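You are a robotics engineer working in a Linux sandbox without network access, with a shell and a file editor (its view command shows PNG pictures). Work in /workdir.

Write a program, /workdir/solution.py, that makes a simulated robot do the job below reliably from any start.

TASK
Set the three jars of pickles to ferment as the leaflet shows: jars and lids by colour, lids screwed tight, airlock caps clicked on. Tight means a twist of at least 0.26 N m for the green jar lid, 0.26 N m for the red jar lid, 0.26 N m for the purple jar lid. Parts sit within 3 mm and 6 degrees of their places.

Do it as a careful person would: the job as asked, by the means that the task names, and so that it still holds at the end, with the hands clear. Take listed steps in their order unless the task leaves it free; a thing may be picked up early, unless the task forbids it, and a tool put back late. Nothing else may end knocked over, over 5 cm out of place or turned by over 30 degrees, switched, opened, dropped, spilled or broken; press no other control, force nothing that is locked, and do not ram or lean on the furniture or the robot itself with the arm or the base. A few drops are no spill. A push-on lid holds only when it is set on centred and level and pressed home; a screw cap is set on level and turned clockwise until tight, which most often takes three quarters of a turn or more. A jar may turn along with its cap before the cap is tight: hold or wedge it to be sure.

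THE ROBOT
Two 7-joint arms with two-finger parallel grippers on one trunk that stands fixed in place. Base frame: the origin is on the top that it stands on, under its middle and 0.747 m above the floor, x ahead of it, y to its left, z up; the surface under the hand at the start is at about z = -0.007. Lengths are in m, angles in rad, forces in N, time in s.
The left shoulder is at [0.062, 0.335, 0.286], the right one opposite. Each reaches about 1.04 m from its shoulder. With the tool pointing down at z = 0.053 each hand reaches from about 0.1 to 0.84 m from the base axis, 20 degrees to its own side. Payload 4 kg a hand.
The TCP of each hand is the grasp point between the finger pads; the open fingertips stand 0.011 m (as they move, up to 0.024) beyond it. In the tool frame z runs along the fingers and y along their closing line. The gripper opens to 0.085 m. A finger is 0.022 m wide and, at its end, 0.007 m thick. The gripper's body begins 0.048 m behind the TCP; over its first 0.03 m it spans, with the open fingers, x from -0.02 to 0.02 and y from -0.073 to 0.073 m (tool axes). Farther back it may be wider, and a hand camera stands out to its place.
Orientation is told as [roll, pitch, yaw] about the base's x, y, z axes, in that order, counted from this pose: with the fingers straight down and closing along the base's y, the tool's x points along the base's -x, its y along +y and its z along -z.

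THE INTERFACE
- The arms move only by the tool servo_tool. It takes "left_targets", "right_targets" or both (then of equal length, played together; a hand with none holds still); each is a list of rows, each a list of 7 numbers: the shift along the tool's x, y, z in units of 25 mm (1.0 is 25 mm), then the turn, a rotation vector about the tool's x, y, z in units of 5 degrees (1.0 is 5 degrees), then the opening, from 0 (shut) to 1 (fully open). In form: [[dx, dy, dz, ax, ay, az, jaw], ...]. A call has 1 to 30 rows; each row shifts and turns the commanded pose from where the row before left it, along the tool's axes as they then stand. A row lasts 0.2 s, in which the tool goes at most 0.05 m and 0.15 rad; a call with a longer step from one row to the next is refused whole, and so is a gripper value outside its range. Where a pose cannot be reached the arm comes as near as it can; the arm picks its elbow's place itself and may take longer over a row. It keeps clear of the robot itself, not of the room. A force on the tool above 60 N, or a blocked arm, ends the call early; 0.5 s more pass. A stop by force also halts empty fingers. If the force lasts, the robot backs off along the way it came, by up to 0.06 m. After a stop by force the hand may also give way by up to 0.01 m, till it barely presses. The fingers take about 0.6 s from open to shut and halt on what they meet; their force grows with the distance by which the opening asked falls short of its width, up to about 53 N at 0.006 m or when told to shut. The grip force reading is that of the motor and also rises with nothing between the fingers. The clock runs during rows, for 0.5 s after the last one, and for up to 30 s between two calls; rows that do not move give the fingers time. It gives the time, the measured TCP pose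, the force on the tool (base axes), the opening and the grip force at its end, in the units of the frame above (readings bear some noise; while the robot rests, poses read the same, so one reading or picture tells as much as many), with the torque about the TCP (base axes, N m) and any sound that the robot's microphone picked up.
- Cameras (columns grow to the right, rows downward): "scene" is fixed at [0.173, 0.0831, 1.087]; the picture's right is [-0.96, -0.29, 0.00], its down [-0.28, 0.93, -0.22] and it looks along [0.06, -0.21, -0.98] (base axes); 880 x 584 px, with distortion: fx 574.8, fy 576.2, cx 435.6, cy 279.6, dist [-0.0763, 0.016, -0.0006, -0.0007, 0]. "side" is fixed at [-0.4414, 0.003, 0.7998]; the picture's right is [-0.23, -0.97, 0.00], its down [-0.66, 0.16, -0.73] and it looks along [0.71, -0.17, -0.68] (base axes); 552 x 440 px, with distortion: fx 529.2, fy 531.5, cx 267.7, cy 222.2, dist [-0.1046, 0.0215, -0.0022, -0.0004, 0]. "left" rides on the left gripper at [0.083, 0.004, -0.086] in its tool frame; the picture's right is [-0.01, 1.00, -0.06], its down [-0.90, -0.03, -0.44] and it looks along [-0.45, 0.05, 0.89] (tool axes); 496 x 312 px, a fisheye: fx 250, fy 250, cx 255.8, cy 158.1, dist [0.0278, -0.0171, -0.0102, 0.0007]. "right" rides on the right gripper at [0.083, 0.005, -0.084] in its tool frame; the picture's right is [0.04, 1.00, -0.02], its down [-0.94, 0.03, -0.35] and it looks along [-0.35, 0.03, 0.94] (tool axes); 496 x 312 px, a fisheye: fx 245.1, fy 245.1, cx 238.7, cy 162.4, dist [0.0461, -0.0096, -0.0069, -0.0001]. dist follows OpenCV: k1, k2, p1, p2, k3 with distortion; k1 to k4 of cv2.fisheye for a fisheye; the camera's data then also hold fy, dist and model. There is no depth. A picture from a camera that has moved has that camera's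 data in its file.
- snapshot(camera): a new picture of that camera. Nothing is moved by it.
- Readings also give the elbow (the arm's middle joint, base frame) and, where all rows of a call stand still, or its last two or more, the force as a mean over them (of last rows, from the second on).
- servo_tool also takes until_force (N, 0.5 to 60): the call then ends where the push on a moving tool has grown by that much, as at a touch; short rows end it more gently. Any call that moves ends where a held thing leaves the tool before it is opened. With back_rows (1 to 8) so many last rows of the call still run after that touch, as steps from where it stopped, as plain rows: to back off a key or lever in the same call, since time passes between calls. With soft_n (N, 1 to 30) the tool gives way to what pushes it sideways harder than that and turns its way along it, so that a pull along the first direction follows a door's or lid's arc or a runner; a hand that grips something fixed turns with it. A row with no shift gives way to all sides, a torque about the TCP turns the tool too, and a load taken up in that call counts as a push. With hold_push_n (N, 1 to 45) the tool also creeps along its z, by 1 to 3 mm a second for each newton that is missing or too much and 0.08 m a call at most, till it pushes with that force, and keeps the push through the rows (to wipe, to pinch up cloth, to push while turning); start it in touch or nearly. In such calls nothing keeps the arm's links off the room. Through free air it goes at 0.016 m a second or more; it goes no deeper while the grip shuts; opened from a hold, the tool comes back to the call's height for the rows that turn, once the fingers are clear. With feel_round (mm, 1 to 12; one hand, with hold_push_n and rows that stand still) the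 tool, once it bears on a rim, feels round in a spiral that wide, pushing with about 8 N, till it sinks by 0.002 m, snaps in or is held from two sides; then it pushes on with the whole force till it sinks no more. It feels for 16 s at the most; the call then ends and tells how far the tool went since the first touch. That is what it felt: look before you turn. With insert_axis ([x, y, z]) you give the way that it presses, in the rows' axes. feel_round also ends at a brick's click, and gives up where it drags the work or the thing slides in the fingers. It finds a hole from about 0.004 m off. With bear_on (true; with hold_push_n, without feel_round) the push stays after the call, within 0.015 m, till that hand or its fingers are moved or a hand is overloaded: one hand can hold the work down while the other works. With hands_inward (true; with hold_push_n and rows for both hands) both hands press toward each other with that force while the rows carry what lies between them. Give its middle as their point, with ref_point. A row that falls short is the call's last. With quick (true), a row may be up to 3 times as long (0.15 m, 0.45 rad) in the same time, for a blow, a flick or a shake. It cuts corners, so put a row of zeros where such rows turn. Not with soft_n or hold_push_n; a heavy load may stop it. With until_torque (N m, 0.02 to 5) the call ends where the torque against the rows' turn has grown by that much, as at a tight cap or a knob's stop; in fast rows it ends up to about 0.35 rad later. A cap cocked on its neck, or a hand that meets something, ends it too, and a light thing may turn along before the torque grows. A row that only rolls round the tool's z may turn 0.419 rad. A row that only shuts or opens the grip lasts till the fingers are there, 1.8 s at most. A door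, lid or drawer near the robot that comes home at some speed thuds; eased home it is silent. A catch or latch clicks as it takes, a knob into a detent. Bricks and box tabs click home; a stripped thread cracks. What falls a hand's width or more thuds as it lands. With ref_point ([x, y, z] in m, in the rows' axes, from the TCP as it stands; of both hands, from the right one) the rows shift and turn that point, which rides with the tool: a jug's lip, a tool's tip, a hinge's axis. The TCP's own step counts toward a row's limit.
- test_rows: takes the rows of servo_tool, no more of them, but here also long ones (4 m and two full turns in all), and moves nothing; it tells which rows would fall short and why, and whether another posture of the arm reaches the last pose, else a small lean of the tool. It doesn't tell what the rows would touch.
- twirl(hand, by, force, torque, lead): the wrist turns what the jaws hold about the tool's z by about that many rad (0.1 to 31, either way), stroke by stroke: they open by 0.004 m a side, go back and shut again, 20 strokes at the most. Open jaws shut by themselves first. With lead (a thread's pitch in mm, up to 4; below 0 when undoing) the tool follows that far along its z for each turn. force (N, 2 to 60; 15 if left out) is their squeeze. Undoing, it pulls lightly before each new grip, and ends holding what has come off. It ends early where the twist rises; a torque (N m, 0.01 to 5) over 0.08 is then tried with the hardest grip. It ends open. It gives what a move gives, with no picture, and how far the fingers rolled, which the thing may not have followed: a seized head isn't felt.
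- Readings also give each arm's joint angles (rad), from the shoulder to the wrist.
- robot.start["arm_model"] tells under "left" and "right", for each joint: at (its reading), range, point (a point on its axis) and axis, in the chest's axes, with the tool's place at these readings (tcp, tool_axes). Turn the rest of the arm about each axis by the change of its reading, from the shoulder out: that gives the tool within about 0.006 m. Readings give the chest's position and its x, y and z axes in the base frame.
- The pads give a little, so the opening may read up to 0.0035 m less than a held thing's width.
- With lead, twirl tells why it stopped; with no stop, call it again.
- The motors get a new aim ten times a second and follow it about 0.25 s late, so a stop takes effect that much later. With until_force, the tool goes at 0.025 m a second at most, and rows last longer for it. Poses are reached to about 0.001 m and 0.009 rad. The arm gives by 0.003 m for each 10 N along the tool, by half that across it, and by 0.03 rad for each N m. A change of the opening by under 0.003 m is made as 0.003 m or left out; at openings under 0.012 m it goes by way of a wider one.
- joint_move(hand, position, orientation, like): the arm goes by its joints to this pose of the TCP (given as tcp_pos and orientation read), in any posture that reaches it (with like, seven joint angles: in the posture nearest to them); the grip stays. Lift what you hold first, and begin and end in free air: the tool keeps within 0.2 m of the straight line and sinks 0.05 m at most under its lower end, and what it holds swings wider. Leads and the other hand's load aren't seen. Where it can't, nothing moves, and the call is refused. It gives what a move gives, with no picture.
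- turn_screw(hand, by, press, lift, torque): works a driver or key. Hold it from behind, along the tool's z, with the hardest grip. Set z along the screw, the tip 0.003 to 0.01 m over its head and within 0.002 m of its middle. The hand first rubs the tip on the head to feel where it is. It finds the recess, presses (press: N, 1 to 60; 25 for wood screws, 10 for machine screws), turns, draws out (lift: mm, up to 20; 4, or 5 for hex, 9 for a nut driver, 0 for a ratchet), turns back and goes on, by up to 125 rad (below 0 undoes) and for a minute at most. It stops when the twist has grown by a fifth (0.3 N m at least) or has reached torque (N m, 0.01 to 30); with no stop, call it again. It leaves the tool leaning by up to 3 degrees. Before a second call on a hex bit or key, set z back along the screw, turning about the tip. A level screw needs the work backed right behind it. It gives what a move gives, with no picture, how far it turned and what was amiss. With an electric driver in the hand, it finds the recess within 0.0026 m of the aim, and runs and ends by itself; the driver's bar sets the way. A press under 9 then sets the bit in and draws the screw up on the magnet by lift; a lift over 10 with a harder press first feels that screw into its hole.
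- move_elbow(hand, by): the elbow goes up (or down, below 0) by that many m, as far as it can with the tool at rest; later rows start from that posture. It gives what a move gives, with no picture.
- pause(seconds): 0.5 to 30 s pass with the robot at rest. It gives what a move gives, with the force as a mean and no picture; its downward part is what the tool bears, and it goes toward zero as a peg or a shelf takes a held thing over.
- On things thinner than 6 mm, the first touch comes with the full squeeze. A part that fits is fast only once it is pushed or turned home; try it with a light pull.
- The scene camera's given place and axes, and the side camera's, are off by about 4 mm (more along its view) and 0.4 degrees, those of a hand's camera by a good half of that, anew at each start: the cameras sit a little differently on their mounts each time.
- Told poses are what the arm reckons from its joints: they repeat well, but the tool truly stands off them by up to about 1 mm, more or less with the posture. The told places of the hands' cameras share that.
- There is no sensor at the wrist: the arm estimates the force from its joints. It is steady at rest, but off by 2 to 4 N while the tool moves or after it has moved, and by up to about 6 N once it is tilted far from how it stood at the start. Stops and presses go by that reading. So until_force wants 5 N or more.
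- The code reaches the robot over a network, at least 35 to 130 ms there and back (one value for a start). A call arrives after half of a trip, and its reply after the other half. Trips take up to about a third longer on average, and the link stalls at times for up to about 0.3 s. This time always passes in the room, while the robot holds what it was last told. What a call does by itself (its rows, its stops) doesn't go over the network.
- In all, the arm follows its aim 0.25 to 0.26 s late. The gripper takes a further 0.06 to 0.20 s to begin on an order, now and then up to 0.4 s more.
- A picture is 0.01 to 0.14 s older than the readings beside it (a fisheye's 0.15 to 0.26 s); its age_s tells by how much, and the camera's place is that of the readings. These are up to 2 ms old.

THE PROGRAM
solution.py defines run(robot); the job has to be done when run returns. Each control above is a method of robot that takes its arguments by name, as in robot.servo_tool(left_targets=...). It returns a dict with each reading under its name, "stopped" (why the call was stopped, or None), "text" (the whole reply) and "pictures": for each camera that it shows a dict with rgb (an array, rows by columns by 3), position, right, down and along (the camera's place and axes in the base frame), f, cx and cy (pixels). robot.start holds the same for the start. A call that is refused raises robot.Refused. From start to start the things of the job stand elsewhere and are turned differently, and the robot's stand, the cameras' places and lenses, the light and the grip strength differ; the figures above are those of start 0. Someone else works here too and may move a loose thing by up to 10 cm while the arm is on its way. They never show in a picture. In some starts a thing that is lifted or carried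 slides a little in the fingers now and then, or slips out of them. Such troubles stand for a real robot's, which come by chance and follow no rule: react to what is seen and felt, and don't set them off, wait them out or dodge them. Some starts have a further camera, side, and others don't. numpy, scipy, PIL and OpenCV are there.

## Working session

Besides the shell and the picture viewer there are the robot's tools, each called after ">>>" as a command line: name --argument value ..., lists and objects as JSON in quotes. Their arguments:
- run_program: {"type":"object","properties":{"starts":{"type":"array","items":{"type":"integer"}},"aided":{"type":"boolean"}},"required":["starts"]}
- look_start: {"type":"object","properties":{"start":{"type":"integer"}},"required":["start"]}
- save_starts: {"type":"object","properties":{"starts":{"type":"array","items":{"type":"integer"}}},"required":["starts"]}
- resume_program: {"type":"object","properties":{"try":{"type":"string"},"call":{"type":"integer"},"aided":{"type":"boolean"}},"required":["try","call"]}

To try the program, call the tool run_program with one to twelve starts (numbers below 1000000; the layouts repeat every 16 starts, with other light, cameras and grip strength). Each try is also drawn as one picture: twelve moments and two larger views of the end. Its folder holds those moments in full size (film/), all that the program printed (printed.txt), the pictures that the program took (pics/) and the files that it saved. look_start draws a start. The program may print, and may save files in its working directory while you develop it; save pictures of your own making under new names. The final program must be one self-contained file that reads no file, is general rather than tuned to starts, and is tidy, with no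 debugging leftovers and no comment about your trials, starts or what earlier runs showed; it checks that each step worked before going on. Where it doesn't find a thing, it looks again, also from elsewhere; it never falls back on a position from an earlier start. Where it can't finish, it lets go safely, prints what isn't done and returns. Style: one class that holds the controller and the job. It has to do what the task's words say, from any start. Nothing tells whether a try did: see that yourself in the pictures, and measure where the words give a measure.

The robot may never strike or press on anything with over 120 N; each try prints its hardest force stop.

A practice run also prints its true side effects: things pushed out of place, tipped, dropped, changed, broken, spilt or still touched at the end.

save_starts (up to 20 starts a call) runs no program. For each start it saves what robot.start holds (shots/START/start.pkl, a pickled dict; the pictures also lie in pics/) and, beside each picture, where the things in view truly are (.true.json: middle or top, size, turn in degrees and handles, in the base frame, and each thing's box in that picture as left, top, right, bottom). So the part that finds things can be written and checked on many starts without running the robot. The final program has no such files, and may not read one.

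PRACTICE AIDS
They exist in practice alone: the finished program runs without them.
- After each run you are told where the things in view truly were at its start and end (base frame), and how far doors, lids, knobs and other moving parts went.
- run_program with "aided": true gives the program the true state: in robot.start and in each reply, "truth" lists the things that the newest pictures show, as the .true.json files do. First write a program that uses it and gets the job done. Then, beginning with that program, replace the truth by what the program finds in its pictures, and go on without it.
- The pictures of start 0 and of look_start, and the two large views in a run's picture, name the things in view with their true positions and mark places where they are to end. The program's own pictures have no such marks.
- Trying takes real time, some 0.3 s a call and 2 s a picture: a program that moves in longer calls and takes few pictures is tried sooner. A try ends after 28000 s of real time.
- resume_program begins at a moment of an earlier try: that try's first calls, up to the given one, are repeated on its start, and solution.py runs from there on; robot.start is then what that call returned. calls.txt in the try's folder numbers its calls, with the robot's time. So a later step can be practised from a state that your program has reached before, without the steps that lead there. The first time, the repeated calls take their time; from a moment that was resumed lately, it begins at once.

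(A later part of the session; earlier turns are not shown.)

```bash
cd /workdir && sed -n 1260,1657p solution.py
```

```text
        """How cramped it is to bring a load down to each of these poses, and the tool's poses there."""
        p, R = tool_pose(load, p, R)
        stops = [p, p + rise / 2 * Z, p + rise * Z, aside(p + rise * Z, R)]
        balls = tool_balls(width_of(load) + 0.014)
        return approach_costs(hand.arm, stops, R, balls, self.obstacles(hand, but), self.crate.p[2] - 0.01), p, R

    def seat_options(self, hand, load, stack, but=()):
        yaws = np.radians({"jar": ALONG + ACROSS, "press": ALONG}.get(load.kind, ALL_ROUND))
        return self.set_down_costs(hand, load, self.seat_of(load.kind, stack).p, about(Z, yaws) @ self.crate.R,
                                   [*stack.parts, *but])

    def spot_options(self, hand, load, but=()):
        """The same for the freest spots of the table, with the load standing or lying as it did before."""
        spots = self.crate.p + grid(ticks(0.36, 0.03), np.arange(-0.27, 0.15, 0.03), [0.0]) @ self.crate.R.T
        free = np.minimum(distance(spots + 0.01 * Z, self.obstacles(hand, but)), 0.1)
        ease = free - 0.3 * np.maximum(abs(length((spots - hand.arm.shoulder)[:, :2]) - 0.5) - 0.1, 0)
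        spot, yaw = grid(np.argsort(-ease)[:24], np.arange(0, 360, 30)).T
        stance = about(Z, np.radians(yaw)) @ load.hold.stance
        rise = resting(load, load.hold.stance, 0 * Z).p * Z
        costs, p, R = self.set_down_costs(hand, load, spots[spot] + rise, stance, but, HOVER)
        return np.where(free[spot] > 0.055, costs + 20 * (0.1 - ease[spot]), np.inf), p, R

    def hover_height(self, thing):
        return max(self.crate.p[2] + HOVER, top_of(thing) + 0.025) + 0.015

    def grasp_options(self, thing, but=(), more=()):
        """The holds by which either hand can take a thing, with some things gone and more solids there."""
        options = []
        for hand, hold, spare in itertools.product(self.hands, holds_of(thing), (0.018, 0.009)):
            held = changed(thing, hold=hold)
            yaw, lean = np.radians(grid(hold.yaws, ticks(15 if overturned(thing) else 55, 5))).T
            R = about(thing.R[:, 2], hold.roll) @ tool_axes(yaw + heading(thing.R[:, 0]), lean)
            p = grasp_place(held, R)
            hover, opening = backed_off(p, R, self.hover_height(thing)), width_of(held) + spare
            solids = [*self.obstacles(hand, [thing, *but]), *more]
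            costs = approach_costs(hand.arm, np.linspace(p, hover, 4), R, tool_balls(opening), solids, self.crate.p[2])
            costs += 2 * (distance(np.linspace(p + R @ EYE, solids_of(thing)[0].p, 12), solids).min(0) < 0)
            costs += 0.3 * (lean != 0) + 3 * lean ** 2 + 0.5 * (spare < 0.01) + (hold.lean < 0)
            costs += 0.3 * (hand is not self.hand) + (thing.kind == "jar") * np.abs(wrap(yaw, np.pi / 2))
            for past in self.tried:
                costs += (length(past.thing.p - thing.p) < 0.01) * (length((R - past.R).reshape(-1, 9)) < 0.8)
            options += [Record(cost=costs[i], thing=thing, hand=hand, opening=opening, hover=hover[i], R=R[i],
                               load=in_tool_axes(held, p[i], R[i]))
                        for i in np.argsort(costs)[:40] if np.isfinite(costs[i])]
        return options

    def plan_pick(self, things, stack=None):
        """The easiest hold of any of these things that leads to the stack, or else to a free spot."""
        choice = Record(cost=np.inf)
        for option in sorted((one for thing in things for one in self.grasp_options(thing)), key=lambda one: one.cost):
            hand, load, but = option.hand, option.load, [option.thing]
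            onward = detour = np.inf
            if stack and lean_of(load.R) <= load.hold.lean and option.cost + 0.2 < choice.cost:
                onward = (lean_of(load.R) / 30) ** 2 + self.seat_options(hand, load, stack, but)[0].min()
            if onward > DETOUR and option.cost + DETOUR + 0.5 < choice.cost:
                detour = DETOUR + self.spot_options(hand, load, but)[0].min()
            if option.cost + min(onward, detour) < choice.cost:
                choice = changed(option, cost=option.cost + min(onward, detour), direct=onward < detour)
        return choice

    def hover_over(self, plan):
        """Brings the open hand over the thing that it is to take, and gives that thing as seen on the way."""
        self.use(plan.hand)
        self.set_jaws(plan.opening)
        shifts = np.array([-0.04, -0.02, 0.04, 0] if plan.thing.kind == "jar" else [0.06, 0.03, -0.03, 0])
        lookouts = aside(plan.hover, plan.R, shifts[:, None])
        costs = approach_costs(plan.hand.arm, np.linspace(lookouts, plan.hover, 3), np.tile(plan.R, (4, 1, 1)),
                               tool_balls(plan.opening), self.obstacles(plan.hand), self.crate.p[2])
        self.travel(lookouts[(costs + np.arange(4)).argmin()], plan.R)
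        views = [self.look()]
        self.glide(plan.hover, plan.R)
        views.append(self.look())
        seen = measure_closely([self.unhidden(view, plan.thing) for view in views], plan.thing)
        require(seen.support > 0.5 and seen.seen > 0.25, "it is not where it was")
        return changed(seen, hold=plan.load.hold)

    def grip(self, thing, p, R):
        """Brings the open fingers round a thing and shuts them."""
        hand = self.hand
        self.creep(p, R)
        self.set_jaws(0)
        hand.load, hand.outline = in_tool_axes(thing, self.pose()[0], R), None
        hand.load.p[1] = 0
        require(self.holding(), "the fingers did not close on it")

    def pick(self, plan):
        """Takes a thing up and tells so, unless it is seen to lie in a way that calls for a new plan."""
        require(np.isfinite(plan.cost), "no hand can take it")
        self.tried.append(plan)
        thing, seen = plan.thing, self.hover_over(plan)
        swing = seen.R @ thing.R.T
        thing.p, thing.R = seen.p, seen.R
        R = plan.R if seen.hold.yaws == ALL_ROUND and swing[2, 2] > 0 else swing @ plan.R
        if length(rotvec(R @ plan.R.T)) > 0.3:
            return False
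        p = grasp_place(seen, R)
        hover = backed_off(p, R, plan.hover[2])
        self.glide(backed_off(p, R, hover[2] - 0.01), R)
        self.grip(seen, p, R)
        self.loose = [other for other in self.loose if other is not thing]
        self.check_load()
        lift = (0.02 if thing.kind == "airlock" else 0.006) * Z
        self.glide(p + lift, speed=0.05)
        self.glide(hover + lift, speed=0.1)
        self.check_load()
        return True

    def meetings(self, taker, hold):
        """Ways to offer the load in free air so that the taker gets this hold on it, with the fingers crosswise."""
        giver, load, balls = self.hand, self.hand.load, tool_balls(FULL_OPEN)
        poses = grid([0.25, 0.35, 0.45], ticks(0.3, 0.1), [0.3, 0.4], ticks(0.75, 0.15), [1.2, 1.5], ticks(3, 1))
        p, (yaw, lean, spin) = poses[:, :3], poses[:, 3:].T
        R = tool_axes(yaw + heading(giver.arm.shoulder - taker.arm.shoulder), lean) @ about(Z, spin)
        offering = approach_costs(giver.arm, [p], R, balls, self.obstacles(giver), 0.2)
        offered, wanted = in_base_axes(load, p, R), changed(load, p=0 * Z, R=hold.stance, hold=hold)
        for axes in tool_axes(heading(hold.stance @ load.R[1]) + np.radians(ALONG), np.zeros(2)):
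            taken = in_tool_axes(wanted, grasp_place(wanted, axes), axes)
            at, way = tool_pose(taken, offered.p, offered.R)
            stops = [at, at - STAND_OFF * way[:, :, 2]]
            costs = offering + approach_costs(taker.arm, stops, way, balls, self.obstacles(taker), 0.2)
            yield Record(score=-costs.min(), p=p[costs.argmin()], R=R[costs.argmin()], taken=taken)

    def hand_over(self, hold):
        """Passes the load to the other hand, which takes it by this hold; the hand that ends empty is parked."""
        holder, empty = giver, taker = sorted(self.hands, key=lambda hand: hand is not self.hand)
        meeting = best(self.meetings(taker, hold))
        require(np.isfinite(meeting.score), "the hands can't meet to turn it over")
        self.travel(meeting.p, meeting.R)
        self.check_load()
        thing = changed(self.carried(), hold=hold)
        p, R = tool_pose(meeting.taken, thing.p, thing.R)
        try:
            self.hand = taker
            self.set_jaws(width_of(thing) + 0.018)
            self.travel(p - STAND_OFF * R[:, 2], R)
            self.glide(p - 0.04 * R[:, 2])
            self.grip(thing, p, R)
            holder, empty = taker, giver
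        finally:
            self.hand, empty.load = empty, None
            self.set_jaws(FULL_OPEN)
            self.hand = taker
            self.servo(taker.aim[0] - STAND_OFF * taker.aim[1][:, 2], speed=0.08)
            self.hand = empty
            self.use(holder)
        self.check_load()

    def let_go(self):
        """Opens the fingers just clear of the load and draws them off it."""
        hand = self.hand
        thing = self.carried()
        self.set_jaws(max(self.width(), width_of(thing)) + (0.005 if thing.kind == "press" else 0.014))
        hand.load = None
        self.glide(backed_off(*hand.aim, self.hover_height(thing)), speed=0.08)

    def put_down(self, stack=None):
        """Sets the load on a free spot of the table, if a stack is given on one from which it gets there well."""
        hand = self.hand
        costs, places, axes = self.spot_options(hand, hand.load)
        require(np.isfinite(costs.min()), "there is no free spot for it")
        rated = []
        for i in np.argsort(costs)[:np.isfinite(costs).sum()]:
            thing = in_base_axes(hand.load, places[i], axes[i])
            onward = self.plan_pick([thing], stack).cost if stack else 0.0
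            rated.append(changed(thing, score=-costs[i] - 2 * onward))
            if onward < 1 or len(rated) > (80 if aslant(thing) else 12):
                break
        thing = best(rated)
        self.travel(*tool_pose(hand.load, thing.p + HOVER * Z, thing.R))
        self.check_load()
        p, R = tool_pose(hand.load, thing.p, thing.R)
        self.loose.append(thing)
        self.creep(p + 0.012 * Z, R)
        require(self.lower(p) < 4 * MM, "the spot is not free")
        self.let_go()

    # ------------------------------------------------------------ assembling

    def seat_of(self, kind, stack):
        """A stack's next part as it comes to rest there, with how deep it is in by then and in which part."""
        crate, size = self.crate, self.crate.scale * MM
        seat = Record(kind=kind, colour=stack.colour if kind in ("jar", "lid") else None, R=crate.R, scale=crate.scale)
        if kind == "jar":
            return changed(seat, p=placed(crate, (stack.place, 0, CRATE.floor)), depth=(CRATE.top - CRATE.floor) * size)
        base, top, depth = {"press": (0, JAR.top, JAR.top - JAR.filling), "lid": (0, JAR.top, LID.rests),
                            "airlock": (2, LID.top, AIRLOCK.seat), "cap": (3, AIRLOCK.top, CAP.seat)}[kind]
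        return changed(seat, p=placed(stack.parts[base], (top - depth) * Z), depth=depth * size, base=stack.parts[base])

    def sight_seat(self, stack):
        """Brings the load beside its seat and measures both; gives the axes that the load is to have."""
        hand = self.hand
        costs, p, R = self.seat_options(hand, hand.load, stack)
        require(np.isfinite(costs.min()), "the hand can't bring it to its place like this")
        costs += 0.05 * length(postures(hand.arm, p, R)[0] - self.joints())
        p, R = p[costs.argmin()], R[costs.argmin()]
        axes = R @ hand.load.R
        lookout = aside(p + 0.06 * Z, R)
        load = np.vstack([skin(body) for body in solids_of(hand.load)]) @ R.T
        for _ in range(10):
            if distance(lookout + load, self.obstacles(hand)).min() < 0.016:
                lookout = lookout + 0.015 * Z
        self.travel(lookout, R)
        view = self.check_load()
        base = self.crate if hand.load.kind == "jar" else self.seat_of(hand.load.kind, stack).base
        seen = self.measure([view], base, 0.002, 0)
        if seen.support > 0.55 and seen.seen > 0.2:
            base.p = np.r_[seen.p[:2], base.p[2]]
            base.R = seen.R
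        return axes

    def insert(self, stack):
        """Lowers the load into its seat until it rests there, and lets go."""
        hand, kind = self.hand, self.hand.load.kind
        for _ in range(3):
            axes = self.sight_seat(stack)
            seat = self.seat_of(kind, stack)
            p, R = tool_pose(hand.load, seat.p + (seat.depth + 0.012) * Z, axes)
            self.glide(np.r_[p[:2], hand.aim[0][2]], R)
            self.glide(p, R, speed=0.08)
            self.check_load()
            p, R = tool_pose(hand.load, seat.p, axes)
            self.glide(p + (seat.depth + 0.005) * Z, R, speed=0.03)
            short = self.lower(p)
            if short > 0.45 * seat.depth and self.holding():
                self.servo(rest=2, hold_push_n=10, feel_round=3 if kind == "cap" else 5,
                           insert_axis=(-Z @ hand.aim[1]).tolist())
                p = np.r_[hand.aim[0][:2], p[2]]
                short = self.lower(p)
            if 2 * MM < short < 0.8 * seat.depth:
                short = self.lower(p, 18)
            if short < 0.45 * seat.depth or not self.holding():
                return self.let_go()
            self.glide(hand.aim[0] + 0.06 * Z, speed=0.05)
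        raise RuntimeError("it does not go in")

    def inspect(self, seat):
        """Looks at a part's place from above; gives the part if it sits there."""
        hand = self.hand
        R = tool_axes(np.radians(ALL_ROUND), np.zeros(len(ALL_ROUND)))
        over = np.tile(np.r_[seat.p[:2], max(self.hover_height(seat), self.crate.p[2] + 0.165)], (len(R), 1))
        balls, solids = tool_balls(FULL_OPEN), self.obstacles(hand)
        costs = approach_costs(hand.arm, [over, aside(over, R, 0.05)], R, balls, solids, -1)
        choice = (costs + 0.3 * length(postures(hand.arm, over, R)[0] - self.joints())).argmin()
        self.travel(aside(over, R, 0.05)[choice], R[choice])
        part = self.measure([self.look()], seat, 0.004, 90 if seat.kind == "cap" else 6)
        self.glide(np.r_[seat.p[:2], over[0, 2]])
        if part.support < 0.5 or length((part.p - seat.p)[:2]) > 3 * MM:
            return None
        return changed(part, p=np.r_[part.p[:2], seat.p[2]])

    def screw_tight(self, lid):
        hand = self.hand
        lid.hold = HOLDS["lid"][0]
        self.set_jaws(width_of(lid) + 0.014)
        self.creep(grasp_place(lid, TOOL_DOWN), hand.aim[1])
        hand.load, hand.outline = in_tool_axes(lid, *self.pose()), None
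        rolled = 0.0
        for _ in range(3):
            self.now = self.robot.twirl(hand=hand.name, by=13, force=25, torque=TWIST, lead=3)
            hand.aim, hand.opening = self.pose(), self.width()
            rolled += abs(self.now["fingers rolled"])
            tight = "torque asked" in self.now["text"]
            if tight:
                break
        if tight and rolled < np.pi:
            self.now = self.robot.twirl(hand=hand.name, by=-rolled - 1, force=50, lead=-3)
            hand.aim = self.pose()
            self.set_jaws(0)
            raise RuntimeError("it sits cocked on the neck")
        self.let_go()
        require(tight, "it did not get tight")
        lid.p = lid.p - (LID.tight - LID.rests) * lid.scale * MM * Z

    def press_home(self, part, force):
        """Presses on a part's top with the fingertips; tells how far it then stands above its place."""
        self.set_jaws(0.013)
        over = self.hand.aim[0]
        proud = self.lower(np.r_[part.p[:2], top_of(part) + fingertip(0.013)], force)
        self.glide(over, speed=0.08)
        return proud

    def fasten(self, part):
        if part.kind == "lid":
            self.screw_tight(part)
        if part.kind == "airlock":
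            require(any(self.press_home(part, force) < 2.5 * MM for force in (20, 40)), "it does not go home")
        if part.kind == "cap":
            for force in (32, 46):
                if not self.snaps:
                    self.press_home(part, force)
            require(self.snaps, "it did not click")

    def move_aside(self, plan):
        if self.pick(plan):
            self.put_down()

    def fetch(self, kind, stack):
        """Brings a loose part to the stack, by way of a free spot or after clearing round it where need be."""
        for _ in range(7):
            things = [thing for thing in self.loose if thing.kind == kind and thing.colour in (None, stack.colour)]
            require(things, "it was not found")
            plan = self.plan_pick(things, stack)
            if np.isinf(plan.cost):
                self.move_aside(self.plan_pick([other for other in self.loose if other.kind in HOLDS and any(
                    0 < length(other.p - thing.p) < 0.13 and self.grasp_options(thing, [other]) for thing in things)]))
            elif self.pick(plan):
                if plan.direct:
                    return self.insert(stack)
                if overturned(plan.thing):
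                    self.hand_over(HOLDS[kind][0])
                self.put_down(stack)
        raise RuntimeError("it can't be taken in a way that leads to its place")

    def make_room(self):
        """Moves those parts away from the crate that the jars would box in."""
        jars = [thing for thing in self.loose if thing.kind == "jar"]
        filled = all_solids(self.seat_of("jar", stack) for stack in self.stacks)
        for thing in list(self.loose):
            if thing.kind in ("jar", "stand") or distance(thing.p, filled) > 0.08:
                continue
            now, later = (min([option.cost for option in options], default=np.inf)
                          for options in (self.grasp_options(thing), self.grasp_options(thing, jars, filled)))
            if later > max(now + 0.5, 2.5):
                plan = self.plan_pick([thing])
                if np.isfinite(plan.cost):
                    self.move_aside(plan)

    def install(self, kind, stack, again):
        """Brings the stack's next part, unless an earlier go has left it in place, and fastens it."""
        if self.unsure:
            self.empty_hand()
        part = self.inspect(self.seat_of(kind, stack)) if again else None
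        if not part:
            if self.unsure:
                self.take_stock()
            if kind == "jar":
                self.make_room()
            self.snaps = 0
            self.fetch(kind, stack)
            part = self.inspect(self.seat_of(kind, stack))
        require(part, "it does not sit in its place")
        self.fasten(part)
        stack.parts.append(part)

    # ------------------------------------------------------------ the whole job

    def attempt(self, what, step, *arguments):
        """Runs a step and tells whether it went well; a trouble is reported."""
        try:
            step(*arguments)
        except (RuntimeError, self.robot.Refused) as trouble:
            print(f"{what}: {trouble}")
            self.unsure = True
            return False
        return True

    def empty_hand(self):
        """Sets down what the working hand holds, on a free spot if it can, and draws the hand up from the work."""
        hand = next((other for other in self.hands if other.load), self.hand)
        self.use(hand)
        for _ in range(3):
            if self.holding():
                self.servo(hand.aim[0] + 0.05 * Z, speed=0.05)
                self.attempt(f"setting the {hand.load.kind} down", self.put_down)
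        if self.holding():
            self.lower(np.r_[hand.aim[0][:2], self.crate.p[2]])
        if hand.load:
            self.let_go()
        self.servo(backed_off(*hand.aim, max(hand.aim[0][2] + 0.01, self.crate.p[2] + 0.12)), speed=0.08)

    def prepare(self):
        views = self.find_crate()
        for self.hand in self.hands:
            self.draw_back(-0.04 * self.crate.R[:, 1])
        for self.hand in self.hands[::-1]:
            self.park()
        self.leaflet = find_leaflet(views[1:] + [self.look_far("scene")], self.crate)
        self.stacks = [Record(colour=colour, place=CRATE.pitch * (i - 1), parts=[])
                       for i, colour in enumerate(self.crate.colours)]

    def withdraw(self):
        self.empty_hand()
        self.park()

    def work(self):
        if any(self.attempt("getting ready", self.prepare) for _ in range(2)):
            for _, (stage, kind), stack, go in itertools.product(range(2), enumerate(HOLDS), self.stacks, range(5)):
                if len(stack.parts) == stage:
                    self.attempt(f"{stack.colour} jar, {kind}", self.install, kind, stack, go > 0)
            self.attempt("withdrawing", self.withdraw)
        done = {stack.colour: len(stack.parts) for stack in self.stacks}
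        for colour in COLOURS:
            left = list(HOLDS)[done.get(colour, 0):]
            print(f"{colour} jar: " + ("not done: " + ", ".join(left) if left else "done"))


def run(robot):
    PickleBatch(robot).work()
```

>>> run_program --starts '[112,113,114,115,128,129,130,131,116,117,118,119]'

```text
start 112: the program ran to its end; ended at 1161 s after 721 calls; force stops 0; side effects: none; picture: runs/025_start112/film.png
truly, at the start (base frame, m): cucumber pickle jar middle [0.113, -0.121, 0.049], turned 129.0 degrees; pickle press middle [0.412, -0.052, 0.007], turned -110.0 degrees; airlock middle [0.5, -0.365, 0.028], turned -67.0 degrees; pepper pickle jar middle [0.072, 0.146, 0.049], turned 14.0 degrees; pickle press middle [0.266, -0.176, 0.007], turned -33.0 degrees; airlock middle [0.547, -0.408, 0.028], turned 99.0 degrees; cabbage pickle jar middle [0.253, 0.053, 0.049], turned -90.0 degrees; pickle press middle [0.436, -0.303, 0.007], turned -44.0 degrees; airlock middle [0.511, -0.508, 0.021], turned 173.0 degrees; green jar lid middle [0.252, -0.29, 0.008], turned 140.0 degrees; airlock cap middle [0.539, -0.219, -0.001], turned -54.0 degrees; red jar lid middle [0.333, -0.362, 0.008], turned -57.0 degrees; airlock cap middle [0.6, -0.295, -0.001], turned 142.0 degrees; purple jar lid middle [0.411, -0.451, 0.008], turned 48.0 degrees; airlock cap middle [0.665, -0.325, -0.001], turned -158.0 degrees; airlock stand middle [0.547, -0.408, 0.003], turned -43.0 degrees
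truly, at the end (base frame, m): cucumber pickle jar middle [0.306, -0.054, 0.057], turned 125.0 degrees; pickle press middle [0.369, -0.135, 0.095], turned 126.0 degrees; airlock middle [0.37, -0.134, 0.141], turned 83.0 degrees; pepper pickle jar middle [0.369, -0.135, 0.057], turned -55.0 degrees; pickle press middle [0.306, -0.055, 0.095], turned 125.0 degrees; airlock middle [0.432, -0.215, 0.141], turned 129.0 degrees; cabbage pickle jar middle [0.433, -0.215, 0.057], turned -54.0 degrees; pickle press middle [0.433, -0.215, 0.095], turned -53.0 degrees; airlock middle [0.306, -0.054, 0.141], turned -112.0 degrees; green jar lid middle [0.306, -0.054, 0.112], turned 128.0 degrees; airlock cap middle [0.37, -0.134, 0.167], turned -37.0 degrees; red jar lid middle [0.369, -0.135, 0.112], turned -102.0 degrees; airlock cap middle [0.306, -0.054, 0.167], turned 143.0 degrees; purple jar lid middle [0.433, -0.215, 0.112], turned 109.0 degrees; airlock cap middle [0.432, -0.215, 0.167], turned -112.0 degrees
green jar, lid: it is not where it was
green jar: done
red jar: done
purple jar: done

start 113: the program ran to its end; ended at 1155 s after 710 calls; force stops 0; side effects: none; picture: runs/025_start113/film.png
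truly, at the start (base frame, m): 
truly, at the end (base frame, m): cucumber pickle jar middle [0.277, 0.017, 0.057], turned -45.0 degrees; pickle press middle [0.417, -0.111, 0.092], turned 134.0 degrees; airlock middle [0.277, 0.017, 0.135], turned -49.0 degrees; pepper pickle jar middle [0.347, -0.047, 0.057], turned -46.0 degrees; pickle press middle [0.347, -0.047, 0.092], turned 134.0 degrees; airlock middle [0.417, -0.111, 0.135], turned -28.0 degrees; cabbage pickle jar middle [0.417, -0.111, 0.057], turned -135.0 degrees; pickle press middle [0.277, 0.017, 0.092], turned 134.0 degrees; airlock middle [0.347, -0.047, 0.135], turned 108.0 degrees; green jar lid middle [0.277, 0.017, 0.108], turned 83.0 degrees; airlock cap middle [0.417, -0.111, 0.159], turned 168.0 degrees; red jar lid middle [0.347, -0.047, 0.108], turned 95.0 degrees; airlock cap middle [0.277, 0.017, 0.159], turned 2.0 degrees; purple jar lid middle [0.417, -0.111, 0.108], turned -85.0 degrees; airlock cap middle [0.347, -0.047, 0.159], turned -118.0 degrees
green jar, jar: it is not where it was
green jar: done
red jar: done
purple jar: done

start 114: the program ran to its end; ended at 1044 s after 646 calls; force stops 0; side effects: none; picture: runs/025_start114/film.png
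truly, at the start (base frame, m): cucumber pickle jar middle [0.156, 0.134, 0.05], turned -41.0 degrees; pickle press middle [0.5, 0.078, 0.009], turned -173.0 degrees; airlock middle [0.512, -0.324, 0.03], turned 18.0 degrees; pepper pickle jar middle [0.09, 0.066, 0.05], turned 128.0 degrees; pickle press middle [0.259, -0.212, 0.009], turned 75.0 degrees; airlock middle [0.559, -0.365, 0.03], turned -176.0 degrees; cabbage pickle jar middle [0.298, 0.143, 0.05], turned -173.0 degrees; pickle press middle [0.148, -0.06, 0.009], turned -115.0 degrees; airlock middle [0.512, -0.576, 0.024], turned 103.0 degrees; green jar lid middle [0.225, -0.142, 0.01], turned 137.0 degrees; airlock cap middle [0.541, -0.276, 0.001], turned 91.0 degrees; red jar lid middle [0.368, -0.393, 0.01], turned -31.0 degrees; airlock cap middle [0.62, -0.316, 0.001], turned -76.0 degrees; purple jar lid middle [0.358, -0.26, 0.01], turned 58.0 degrees; airlock cap middle [0.715, -0.429, 0.001], turned 30.0 degrees; airlock stand middle [0.559, -0.365, 0.005], turned -41.0 degrees
truly, at the end (base frame, m): cucumber pickle jar middle [0.334, -0.043, 0.058], turned -51.0 degrees; pickle press middle [0.334, -0.042, 0.096], turned 128.0 degrees; airlock middle [0.467, -0.194, 0.142], turned 18.0 degrees; pepper pickle jar middle [0.401, -0.119, 0.058], turned 40.0 degrees; pickle press middle [0.402, -0.119, 0.096], turned -50.0 degrees; airlock middle [0.401, -0.119, 0.142], turned -176.0 degrees; cabbage pickle jar middle [0.466, -0.194, 0.058], turned -142.0 degrees; pickle press middle [0.466, -0.194, 0.096], turned 128.0 degrees; airlock middle [0.334, -0.043, 0.142], turned 149.0 degrees; green jar lid middle [0.334, -0.043, 0.113], turned 115.0 degrees; airlock cap middle [0.467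, -0.194, 0.167], turned 146.0 degrees; red jar lid middle [0.401, -0.119, 0.113], turned -96.0 degrees; airlock cap middle [0.401, -0.119, 0.167], turned -19.0 degrees; purple jar lid middle [0.466, -0.194, 0.113], turned 34.0 degrees; airlock cap middle [0.334, -0.043, 0.167], turned 116.0 degrees
green jar: done
red jar: done
purple jar: done

start 115: the program ran to its end; ended at 1018 s after 649 calls; force stops 0; side effects: none; picture: runs/025_start115/film.png
truly, at the start (base frame, m): cucumber pickle jar middle [0.253, 0.221, 0.046], turned -8.0 degrees; pickle press middle [0.512, -0.434, 0.007], turned -177.0 degrees; airlock middle [0.527, -0.286, 0.026], turned 85.0 degrees; pepper pickle jar middle [0.13, 0.118, 0.046], turned 139.0 degrees; pickle press middle [0.178, -0.151, 0.007], turned 57.0 degrees; airlock middle [0.56, -0.336, 0.026], turned 82.0 degrees; cabbage pickle jar middle [0.235, -0.1, 0.046], turned -91.0 degrees; pickle press middle [0.314, 0.02, 0.007], turned -4.0 degrees; airlock middle [0.779, -0.306, 0.02], turned 30.0 degrees; green jar lid middle [0.326, -0.197, 0.007], turned 56.0 degrees; airlock cap middle [0.602, -0.162, -0.001], turned -17.0 degrees; red jar lid middle [0.334, -0.382, 0.007], turned -32.0 degrees; airlock cap middle [0.635, -0.27, -0.001], turned -22.0 degrees; purple jar lid middle [0.391, -0.435, 0.007], turned 84.0 degrees; airlock cap middle [0.744, -0.22, -0.001], turned -120.0 degrees; airlock stand middle [0.56, -0.336, 0.003], turned -56.0 degrees
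truly, at the end (base frame, m): cucumber pickle jar middle [0.344, -0.054, 0.053], turned 47.0 degrees; pickle press middle [0.343, -0.055, 0.089], turned 138.0 degrees; airlock middle [0.417, -0.117, 0.132], turned 147.0 degrees; pepper pickle jar middle [0.416, -0.117, 0.053], turned 48.0 degrees; pickle press middle [0.416, -0.116, 0.089], turned -42.0 degrees; airlock middle [0.344, -0.054, 0.132], turned 112.0 degrees; cabbage pickle jar middle [0.487, -0.181, 0.053], turned -134.0 degrees; pickle press middle [0.486, -0.182, 0.089], turned -44.0 degrees; airlock middle [0.487, -0.181, 0.132], turned 150.0 degrees; green jar lid middle [0.344, -0.054, 0.105], turned 17.0 degrees; airlock cap middle [0.417, -0.117, 0.157], turned 35.0 degrees; red jar lid middle [0.416, -0.117, 0.105], turned -115.0 degrees; airlock cap middle [0.344, -0.054, 0.157], turned 19.0 degrees; purple jar lid middle [0.487, -0.181, 0.105], turned 119.0 degrees; airlock cap middle [0.487, -0.181, 0.157], turned -114.0 degrees
green jar: done
red jar: done
purple jar: done

start 128: the program ran to its end; ended at 1213 s after 717 calls; force stops 0; side effects: none; picture: runs/025_start128/film.png
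truly, at the start (base frame, m): cucumber pickle jar middle [0.113, -0.121, 0.049], turned 129.0 degrees; pickle press middle [0.412, -0.052, 0.007], turned -110.0 degrees; airlock middle [0.5, -0.365, 0.028], turned -67.0 degrees; pepper pickle jar middle [0.072, 0.146, 0.049], turned 14.0 degrees; pickle press middle [0.266, -0.176, 0.007], turned -33.0 degrees; airlock middle [0.547, -0.408, 0.028], turned 99.0 degrees; cabbage pickle jar middle [0.253, 0.053, 0.049], turned -90.0 degrees; pickle press middle [0.436, -0.303, 0.007], turned -44.0 degrees; airlock middle [0.511, -0.508, 0.021], turned 173.0 degrees; green jar lid middle [0.252, -0.29, 0.008], turned 140.0 degrees; airlock cap middle [0.539, -0.219, -0.001], turned -54.0 degrees; red jar lid middle [0.333, -0.362, 0.008], turned -57.0 degrees; airlock cap middle [0.6, -0.295, -0.001], turned 142.0 degrees; purple jar lid middle [0.411, -0.451, 0.008], turned 48.0 degrees; airlock cap middle [0.665, -0.325, -0.001], turned -158.0 degrees; airlock stand middle [0.547, -0.408, 0.003], turned -43.0 degrees
truly, at the end (base frame, m): cucumber pickle jar middle [0.306, -0.054, 0.057], turned 125.0 degrees; pickle press middle [0.37, -0.134, 0.095], turned 125.0 degrees; airlock middle [0.369, -0.134, 0.141], turned 84.0 degrees; pepper pickle jar middle [0.369, -0.135, 0.057], turned -55.0 degrees; pickle press middle [0.306, -0.054, 0.095], turned -55.0 degrees; airlock middle [0.433, -0.215, 0.141], turned -111.0 degrees; cabbage pickle jar middle [0.433, -0.215, 0.057], turned -54.0 degrees; pickle press middle [0.433, -0.215, 0.095], turned -54.0 degrees; airlock middle [0.306, -0.054, 0.141], turned -115.0 degrees; green jar lid middle [0.306, -0.054, 0.112], turned 125.0 degrees; airlock cap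 middle [0.369, -0.134, 0.167], turned -37.0 degrees; red jar lid middle [0.369, -0.135, 0.112], turned -89.0 degrees; airlock cap middle [0.306, -0.054, 0.167], turned 143.0 degrees; purple jar lid middle [0.433, -0.215, 0.112], turned 108.0 degrees; airlock cap middle [0.433, -0.215, 0.167], turned -112.0 degrees
green jar, lid: it is not where it was
green jar: done
red jar: done
purple jar: done

start 129: the program ran to its end; ended at 1342 s after 823 calls; force stops 0; side effects: none; picture: runs/025_start129/film.png
truly, at the start (base frame, m): 
truly, at the end (base frame, m): cucumber pickle jar middle [0.277, 0.017, 0.057], turned -135.0 degrees; pickle press middle [0.347, -0.048, 0.092], turned 134.0 degrees; airlock middle [0.277, 0.017, 0.135], turned -49.0 degrees; pepper pickle jar middle [0.347, -0.047, 0.057], turned -135.0 degrees; pickle press middle [0.277, 0.017, 0.092], turned 134.0 degrees; airlock middle [0.418, -0.111, 0.135], turned 6.0 degrees; cabbage pickle jar middle [0.418, -0.111, 0.057], turned -133.0 degrees; pickle press middle [0.417, -0.112, 0.092], turned 136.0 degrees; airlock middle [0.347, -0.048, 0.135], turned 123.0 degrees; green jar lid middle [0.277, 0.017, 0.108], turned -141.0 degrees; airlock cap middle [0.418, -0.111, 0.159], turned 167.0 degrees; red jar lid middle [0.347, -0.047, 0.108], turned 65.0 degrees; airlock cap middle [0.277, 0.017, 0.159], turned 2.0 degrees; purple jar lid middle [0.418, -0.111, 0.108], turned -83.0 degrees; airlock cap middle [0.347, -0.048, 0.159], turned -118.0 degrees
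green jar, press: stopped (right hand): the held thing left the tool; the commanded pose is now the measured one
green jar: done
red jar: done
purple jar: done

start 130: the program ran to its end; ended at 1262 s after 767 calls; force stops 0; side effects: none; picture: runs/025_start130/film.png
truly, at the start (base frame, m): cucumber pickle jar middle [0.156, 0.134, 0.05], turned -41.0 degrees; pickle press middle [0.5, 0.078, 0.009], turned -173.0 degrees; airlock middle [0.512, -0.324, 0.03], turned 18.0 degrees; pepper pickle jar middle [0.09, 0.066, 0.05], turned 128.0 degrees; pickle press middle [0.259, -0.212, 0.009], turned 75.0 degrees; airlock middle [0.559, -0.365, 0.03], turned -176.0 degrees; cabbage pickle jar middle [0.298, 0.143, 0.05], turned -173.0 degrees; pickle press middle [0.148, -0.06, 0.009], turned -115.0 degrees; airlock middle [0.512, -0.576, 0.024], turned 103.0 degrees; green jar lid middle [0.225, -0.142, 0.01], turned 137.0 degrees; airlock cap middle [0.541, -0.276, 0.001], turned 91.0 degrees; red jar lid middle [0.368, -0.393, 0.01], turned -31.0 degrees; airlock cap middle [0.62, -0.316, 0.001], turned -76.0 degrees; purple jar lid middle [0.358, -0.26, 0.01], turned 58.0 degrees; airlock cap middle [0.715, -0.429, 0.001], turned 30.0 degrees; airlock stand middle [0.559, -0.365, 0.005], turned -41.0 degrees
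truly, at the end (base frame, m): cucumber pickle jar middle [0.334, -0.042, 0.058], turned -50.0 degrees; pickle press middle [0.335, -0.043, 0.096], turned -50.0 degrees; airlock middle [0.4, -0.119, 0.142], turned 19.0 degrees; pepper pickle jar middle [0.4, -0.119, 0.058], turned 39.0 degrees; pickle press middle [0.4, -0.119, 0.096], turned 129.0 degrees; airlock middle [0.467, -0.192, 0.142], turned -176.0 degrees; cabbage pickle jar middle [0.467, -0.193, 0.058], turned 131.0 degrees; pickle press middle [0.466, -0.192, 0.096], turned 130.0 degrees; airlock middle [0.334, -0.042, 0.142], turned -122.0 degrees; green jar lid middle [0.334, -0.042, 0.113], turned 38.0 degrees; airlock cap middle [0.467, -0.192, 0.167], turned 146.0 degrees; red jar lid middle [0.4, -0.119, 0.113], turned -96.0 degrees; airlock cap middle [0.4, -0.119, 0.167], turned -18.0 degrees; purple jar lid middle [0.467, -0.193, 0.113], turned 38.0 degrees; airlock cap middle [0.334, -0.042, 0.167], turned 116.0 degrees
red jar, jar: it is not where it was
red jar, cap: stopped in row 2 (right hand): the held thing left the tool; the commanded pose is now the measured one
green jar: done
red jar: done
purple jar: done

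start 131: the program ran to its end; ended at 1014 s after 649 calls; force stops 0; side effects: none; picture: runs/025_start131/film.png
truly, at the start (base frame, m): cucumber pickle jar middle [0.253, 0.221, 0.046], turned -8.0 degrees; pickle press middle [0.512, -0.434, 0.007], turned -177.0 degrees; airlock middle [0.527, -0.286, 0.026], turned 85.0 degrees; pepper pickle jar middle [0.13, 0.118, 0.046], turned 139.0 degrees; pickle press middle [0.178, -0.151, 0.007], turned 57.0 degrees; airlock middle [0.56, -0.336, 0.026], turned 82.0 degrees; cabbage pickle jar middle [0.235, -0.1, 0.046], turned -91.0 degrees; pickle press middle [0.314, 0.02, 0.007], turned -4.0 degrees; airlock middle [0.779, -0.306, 0.02], turned 30.0 degrees; green jar lid middle [0.326, -0.197, 0.007], turned 56.0 degrees; airlock cap middle [0.602, -0.162, -0.001], turned -17.0 degrees; red jar lid middle [0.334, -0.382, 0.007], turned -32.0 degrees; airlock cap middle [0.635, -0.27, -0.001], turned -22.0 degrees; purple jar lid middle [0.391, -0.435, 0.007], turned 84.0 degrees; airlock cap middle [0.744, -0.22, -0.001], turned -120.0 degrees; pickle batch leaflet middle [0.645, 0.025, 0.126], turned -45.0 degrees
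truly, at the end (base frame, m): cucumber pickle jar middle [0.343, -0.054, 0.053], turned -45.0 degrees; pickle press middle [0.343, -0.054, 0.089], turned 135.0 degrees; airlock middle [0.415, -0.118, 0.132], turned 145.0 degrees; pepper pickle jar middle [0.415, -0.118, 0.053], turned 46.0 degrees; pickle press middle [0.415, -0.119, 0.089], turned -44.0 degrees; airlock middle [0.343, -0.054, 0.132], turned 112.0 degrees; cabbage pickle jar middle [0.486, -0.181, 0.053], turned -134.0 degrees; pickle press middle [0.486, -0.181, 0.089], turned -45.0 degrees; airlock middle [0.486, -0.181, 0.132], turned 150.0 degrees; green jar lid middle [0.343, -0.054, 0.105], turned 15.0 degrees; airlock cap middle [0.415, -0.118, 0.157], turned 34.0 degrees; red jar lid middle [0.415, -0.118, 0.105], turned -118.0 degrees; airlock cap middle [0.343, -0.054, 0.157], turned 64.0 degrees; purple jar lid middle [0.486, -0.181, 0.105], turned 58.0 degrees; airlock cap middle [0.486, -0.181, 0.157], turned -116.0 degrees
green jar: done
red jar: done
purple jar: done

start 116: the program ran to its end; ended at 1139 s after 679 calls; force stops 0; side effects: none; picture: runs/025_start116/film.png
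truly, at the start (base frame, m): cucumber pickle jar middle [0.232, 0.063, 0.05], turned -22.0 degrees; pickle press middle [0.077, -0.212, 0.009], turned 95.0 degrees; airlock middle [0.558, -0.439, 0.023], turned 12.0 degrees; pepper pickle jar middle [0.343, 0.038, 0.05], turned -19.0 degrees; pickle press middle [0.118, 0.067, 0.009], turned 177.0 degrees; airlock middle [0.593, -0.506, 0.023], turned 53.0 degrees; cabbage pickle jar middle [0.243, -0.118, 0.05], turned 126.0 degrees; pickle press middle [0.157, -0.203, 0.009], turned -58.0 degrees; airlock middle [0.781, -0.453, 0.023], turned 125.0 degrees; green jar lid middle [0.416, -0.4, 0.009], turned 40.0 degrees; airlock cap middle [0.611, -0.27, 0.0], turned -51.0 degrees; red jar lid middle [0.352, -0.274, 0.009], turned -50.0 degrees; airlock cap middle [0.642, -0.319, 0.0], turned -66.0 degrees; purple jar lid middle [0.437, -0.495, 0.009], turned 79.0 degrees; airlock cap middle [0.799, -0.371, 0.0], turned 175.0 degrees; pickle batch leaflet middle [0.666, -0.053, 0.12], turned -30.0 degrees
truly, at the end (base frame, m): cucumber pickle jar middle [0.355, -0.072, 0.059], turned -47.0 degrees; pickle press middle [0.502, -0.216, 0.097], turned -47.0 degrees; airlock middle [0.429, -0.144, 0.144], turned 72.0 degrees; pepper pickle jar middle [0.429, -0.144, 0.059], turned 43.0 degrees; pickle press middle [0.428, -0.144, 0.097], turned 133.0 degrees; airlock middle [0.355, -0.072, 0.144], turned 82.0 degrees; cabbage pickle jar middle [0.502, -0.216, 0.059], turned 43.0 degrees; pickle press middle [0.356, -0.073, 0.097], turned 132.0 degrees; airlock middle [0.503, -0.216, 0.144], turned -129.0 degrees; green jar lid middle [0.355, -0.072, 0.115], turned 43.0 degrees; airlock cap middle [0.429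, -0.144, 0.171], turned -60.0 degrees; red jar lid middle [0.429, -0.144, 0.115], turned -32.0 degrees; airlock cap middle [0.355, -0.072, 0.171], turned 1.0 degrees; purple jar lid middle [0.502, -0.216, 0.115], turned 171.0 degrees; airlock cap middle [0.503, -0.216, 0.17], turned 166.0 degrees
green jar: done
red jar: done
purple jar: done

start 117: the program ran to its end; ended at 1763 s after 958 calls; force stops 0; side effects: none; picture: runs/025_start117/film.png
truly, at the start (base frame, m): cucumber pickle jar middle [0.142, 0.028, 0.044], turned 5.0 degrees; pickle press middle [0.604, -0.081, 0.004], turned 70.0 degrees; airlock middle [0.671, -0.006, 0.018], turned -172.0 degrees; pepper pickle jar middle [0.255, 0.113, 0.044], turned 25.0 degrees; pickle press middle [0.607, 0.009, 0.004], turned -89.0 degrees; airlock middle [0.829, 0.006, 0.018], turned -166.0 degrees; cabbage pickle jar middle [0.109, -0.081, 0.044], turned 119.0 degrees; pickle press middle [0.432, -0.067, 0.004], turned -20.0 degrees; airlock middle [0.867, -0.068, 0.018], turned 115.0 degrees; green jar lid middle [0.47, -0.142, 0.005], turned -3.0 degrees; airlock cap middle [0.691, 0.179, -0.004], turned -57.0 degrees; red jar lid middle [0.373, -0.19, 0.005], turned 10.0 degrees; airlock cap middle [0.759, 0.186, -0.004], turned 20.0 degrees; purple jar lid middle [0.78, -0.055, 0.005], turned -78.0 degrees; airlock cap middle [0.832, 0.157, -0.004], turned -166.0 degrees; pickle batch leaflet middle [0.584, 0.338, 0.131], turned 11.0 degrees
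truly, at the end (base frame, m): cucumber pickle jar middle [0.356, 0.073, 0.052], turned 6.0 degrees; pickle press middle [0.356, 0.073, 0.089], turned 6.0 degrees; airlock middle [0.356, 0.072, 0.134], turned -142.0 degrees; pepper pickle jar middle [0.454, 0.085, 0.052], turned 6.0 degrees; pickle press middle [0.551, 0.095, 0.089], turned -180.0 degrees; airlock middle [0.454, 0.085, 0.134], turned -35.0 degrees; cabbage pickle jar middle [0.551, 0.095, 0.052], turned -177.0 degrees; pickle press middle [0.454, 0.086, 0.089], turned 9.0 degrees; airlock middle [0.552, 0.095, 0.134], turned -155.0 degrees; green jar lid middle [0.356, 0.073, 0.105], turned 162.0 degrees; airlock cap middle [0.356, 0.072, 0.158], turned -9.0 degrees; red jar lid middle [0.454, 0.085, 0.105], turned -140.0 degrees; airlock cap middle [0.454, 0.085, 0.158], turned 64.0 degrees; purple jar lid middle [0.551, 0.095, 0.105], turned 100.0 degrees; airlock cap middle [0.552, 0.095, 0.158], turned -69.0 degrees
red jar, jar: it is not where it was
red jar, cap: it does not sit in its place
red jar, cap: it does not go in
green jar: done
red jar: done
purple jar: done

start 118: the program ran to its end; ended at 1265 s after 750 calls; force stops 0; side effects: none; picture: runs/025_start118/film.png
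truly, at the start (base frame, m): cucumber pickle jar middle [0.159, 0.019, 0.042], turned 55.0 degrees; pickle press middle [0.26, -0.185, 0.004], turned 60.0 degrees; airlock middle [0.637, -0.037, 0.023], turned -120.0 degrees; pepper pickle jar middle [0.102, 0.204, 0.042], turned 170.0 degrees; pickle press middle [0.692, -0.208, 0.004], turned 130.0 degrees; airlock middle [0.694, -0.047, 0.023], turned -60.0 degrees; cabbage pickle jar middle [0.235, 0.203, 0.042], turned -62.0 degrees; pickle press middle [0.545, -0.059, 0.004], turned -175.0 degrees; airlock middle [0.79, -0.005, 0.017], turned -175.0 degrees; green jar lid middle [0.427, -0.109, 0.005], turned -89.0 degrees; airlock cap middle [0.636, 0.083, -0.003], turned 164.0 degrees; red jar lid middle [0.325, 0.2, 0.005], turned -64.0 degrees; airlock cap middle [0.64, 0.028, -0.003], turned -16.0 degrees; purple jar lid middle [0.545, -0.227, 0.005], turned 73.0 degrees; airlock cap middle [0.846, 0.086, -0.003], turned -161.0 degrees; pickle batch leaflet middle [0.668, 0.241, 0.12], turned -5.0 degrees
truly, at the end (base frame, m): cucumber pickle jar middle [0.329, 0.04, 0.05], turned -9.0 degrees; pickle press middle [0.421, 0.03, 0.085], turned 173.0 degrees; airlock middle [0.329, 0.04, 0.127], turned -89.0 degrees; pepper pickle jar middle [0.422, 0.03, 0.05], turned 173.0 degrees; pickle press middle [0.328, 0.041, 0.085], turned 171.0 degrees; airlock middle [0.422, 0.03, 0.127], turned -15.0 degrees; cabbage pickle jar middle [0.516, 0.021, 0.05], turned 173.0 degrees; pickle press middle [0.516, 0.02, 0.085], turned 172.0 degrees; airlock middle [0.516, 0.021, 0.127], turned -75.0 degrees; green jar lid middle [0.329, 0.04, 0.101], turned -148.0 degrees; airlock cap middle [0.329, 0.04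, 0.151], turned 114.0 degrees; red jar lid middle [0.422, 0.03, 0.101], turned -108.0 degrees; airlock cap middle [0.422, 0.03, 0.151], turned 39.0 degrees; purple jar lid middle [0.516, 0.021, 0.101], turned 104.0 degrees; airlock cap middle [0.516, 0.021, 0.151], turned 83.0 degrees
green jar, cap: the fingers did not close on it
green jar: done
red jar: done
purple jar: done

start 119: the program ran to its end; ended at 1032 s after 651 calls; force stops 0; side effects: none; picture: runs/025_start119/film.png
truly, at the start (base frame, m): cucumber pickle jar middle [0.191, -0.064, 0.05], turned -118.0 degrees; pickle press middle [0.166, 0.064, 0.009], turned 42.0 degrees; airlock middle [0.483, -0.31, 0.023], turned -104.0 degrees; pepper pickle jar middle [0.27, 0.357, 0.05], turned -41.0 degrees; pickle press middle [0.418, -0.246, 0.009], turned 52.0 degrees; airlock middle [0.565, -0.38, 0.023], turned -112.0 degrees; cabbage pickle jar middle [0.339, 0.189, 0.05], turned 128.0 degrees; pickle press middle [0.547, -0.096, 0.009], turned -45.0 degrees; airlock middle [0.641, -0.257, 0.023], turned 137.0 degrees; green jar lid middle [0.364, -0.326, 0.009], turned 24.0 degrees; airlock cap middle [0.625, -0.108, 0.001], turned -139.0 degrees; red jar lid middle [0.195, -0.151, 0.009], turned 90.0 degrees; airlock cap middle [0.57, -0.166, 0.001], turned 172.0 degrees; purple jar lid middle [0.45, -0.401, 0.009], turned -95.0 degrees; airlock cap middle [0.698, -0.284, 0.001], turned -70.0 degrees; airlock stand middle [0.599, -0.299, 0.005], turned -47.0 degrees
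truly, at the end (base frame, m): cucumber pickle jar middle [0.298, 0.004, 0.058], turned -131.0 degrees; pickle press middle [0.377, -0.059, 0.096], turned -43.0 degrees; airlock middle [0.299, 0.003, 0.142], turned -28.0 degrees; pepper pickle jar middle [0.377, -0.059, 0.058], turned -41.0 degrees; pickle press middle [0.299, 0.003, 0.096], turned 140.0 degrees; airlock middle [0.378, -0.06, 0.142], turned -37.0 degrees; cabbage pickle jar middle [0.458, -0.122, 0.058], turned 141.0 degrees; pickle press middle [0.458, -0.122, 0.096], turned -36.0 degrees; airlock middle [0.458, -0.122, 0.142], turned -148.0 degrees; green jar lid middle [0.298, 0.004, 0.113], turned -74.0 degrees; airlock cap middle [0.458, -0.122, 0.167], turned -83.0 degrees; red jar lid middle [0.377, -0.059, 0.113], turned -10.0 degrees; airlock cap middle [0.378, -0.06, 0.167], turned 157.0 degrees; purple jar lid middle [0.458, -0.122, 0.113], turned -102.0 degrees; airlock cap middle [0.299, 0.003, 0.167], turned 7.0 degrees
green jar: done
red jar: done
purple jar: done
```

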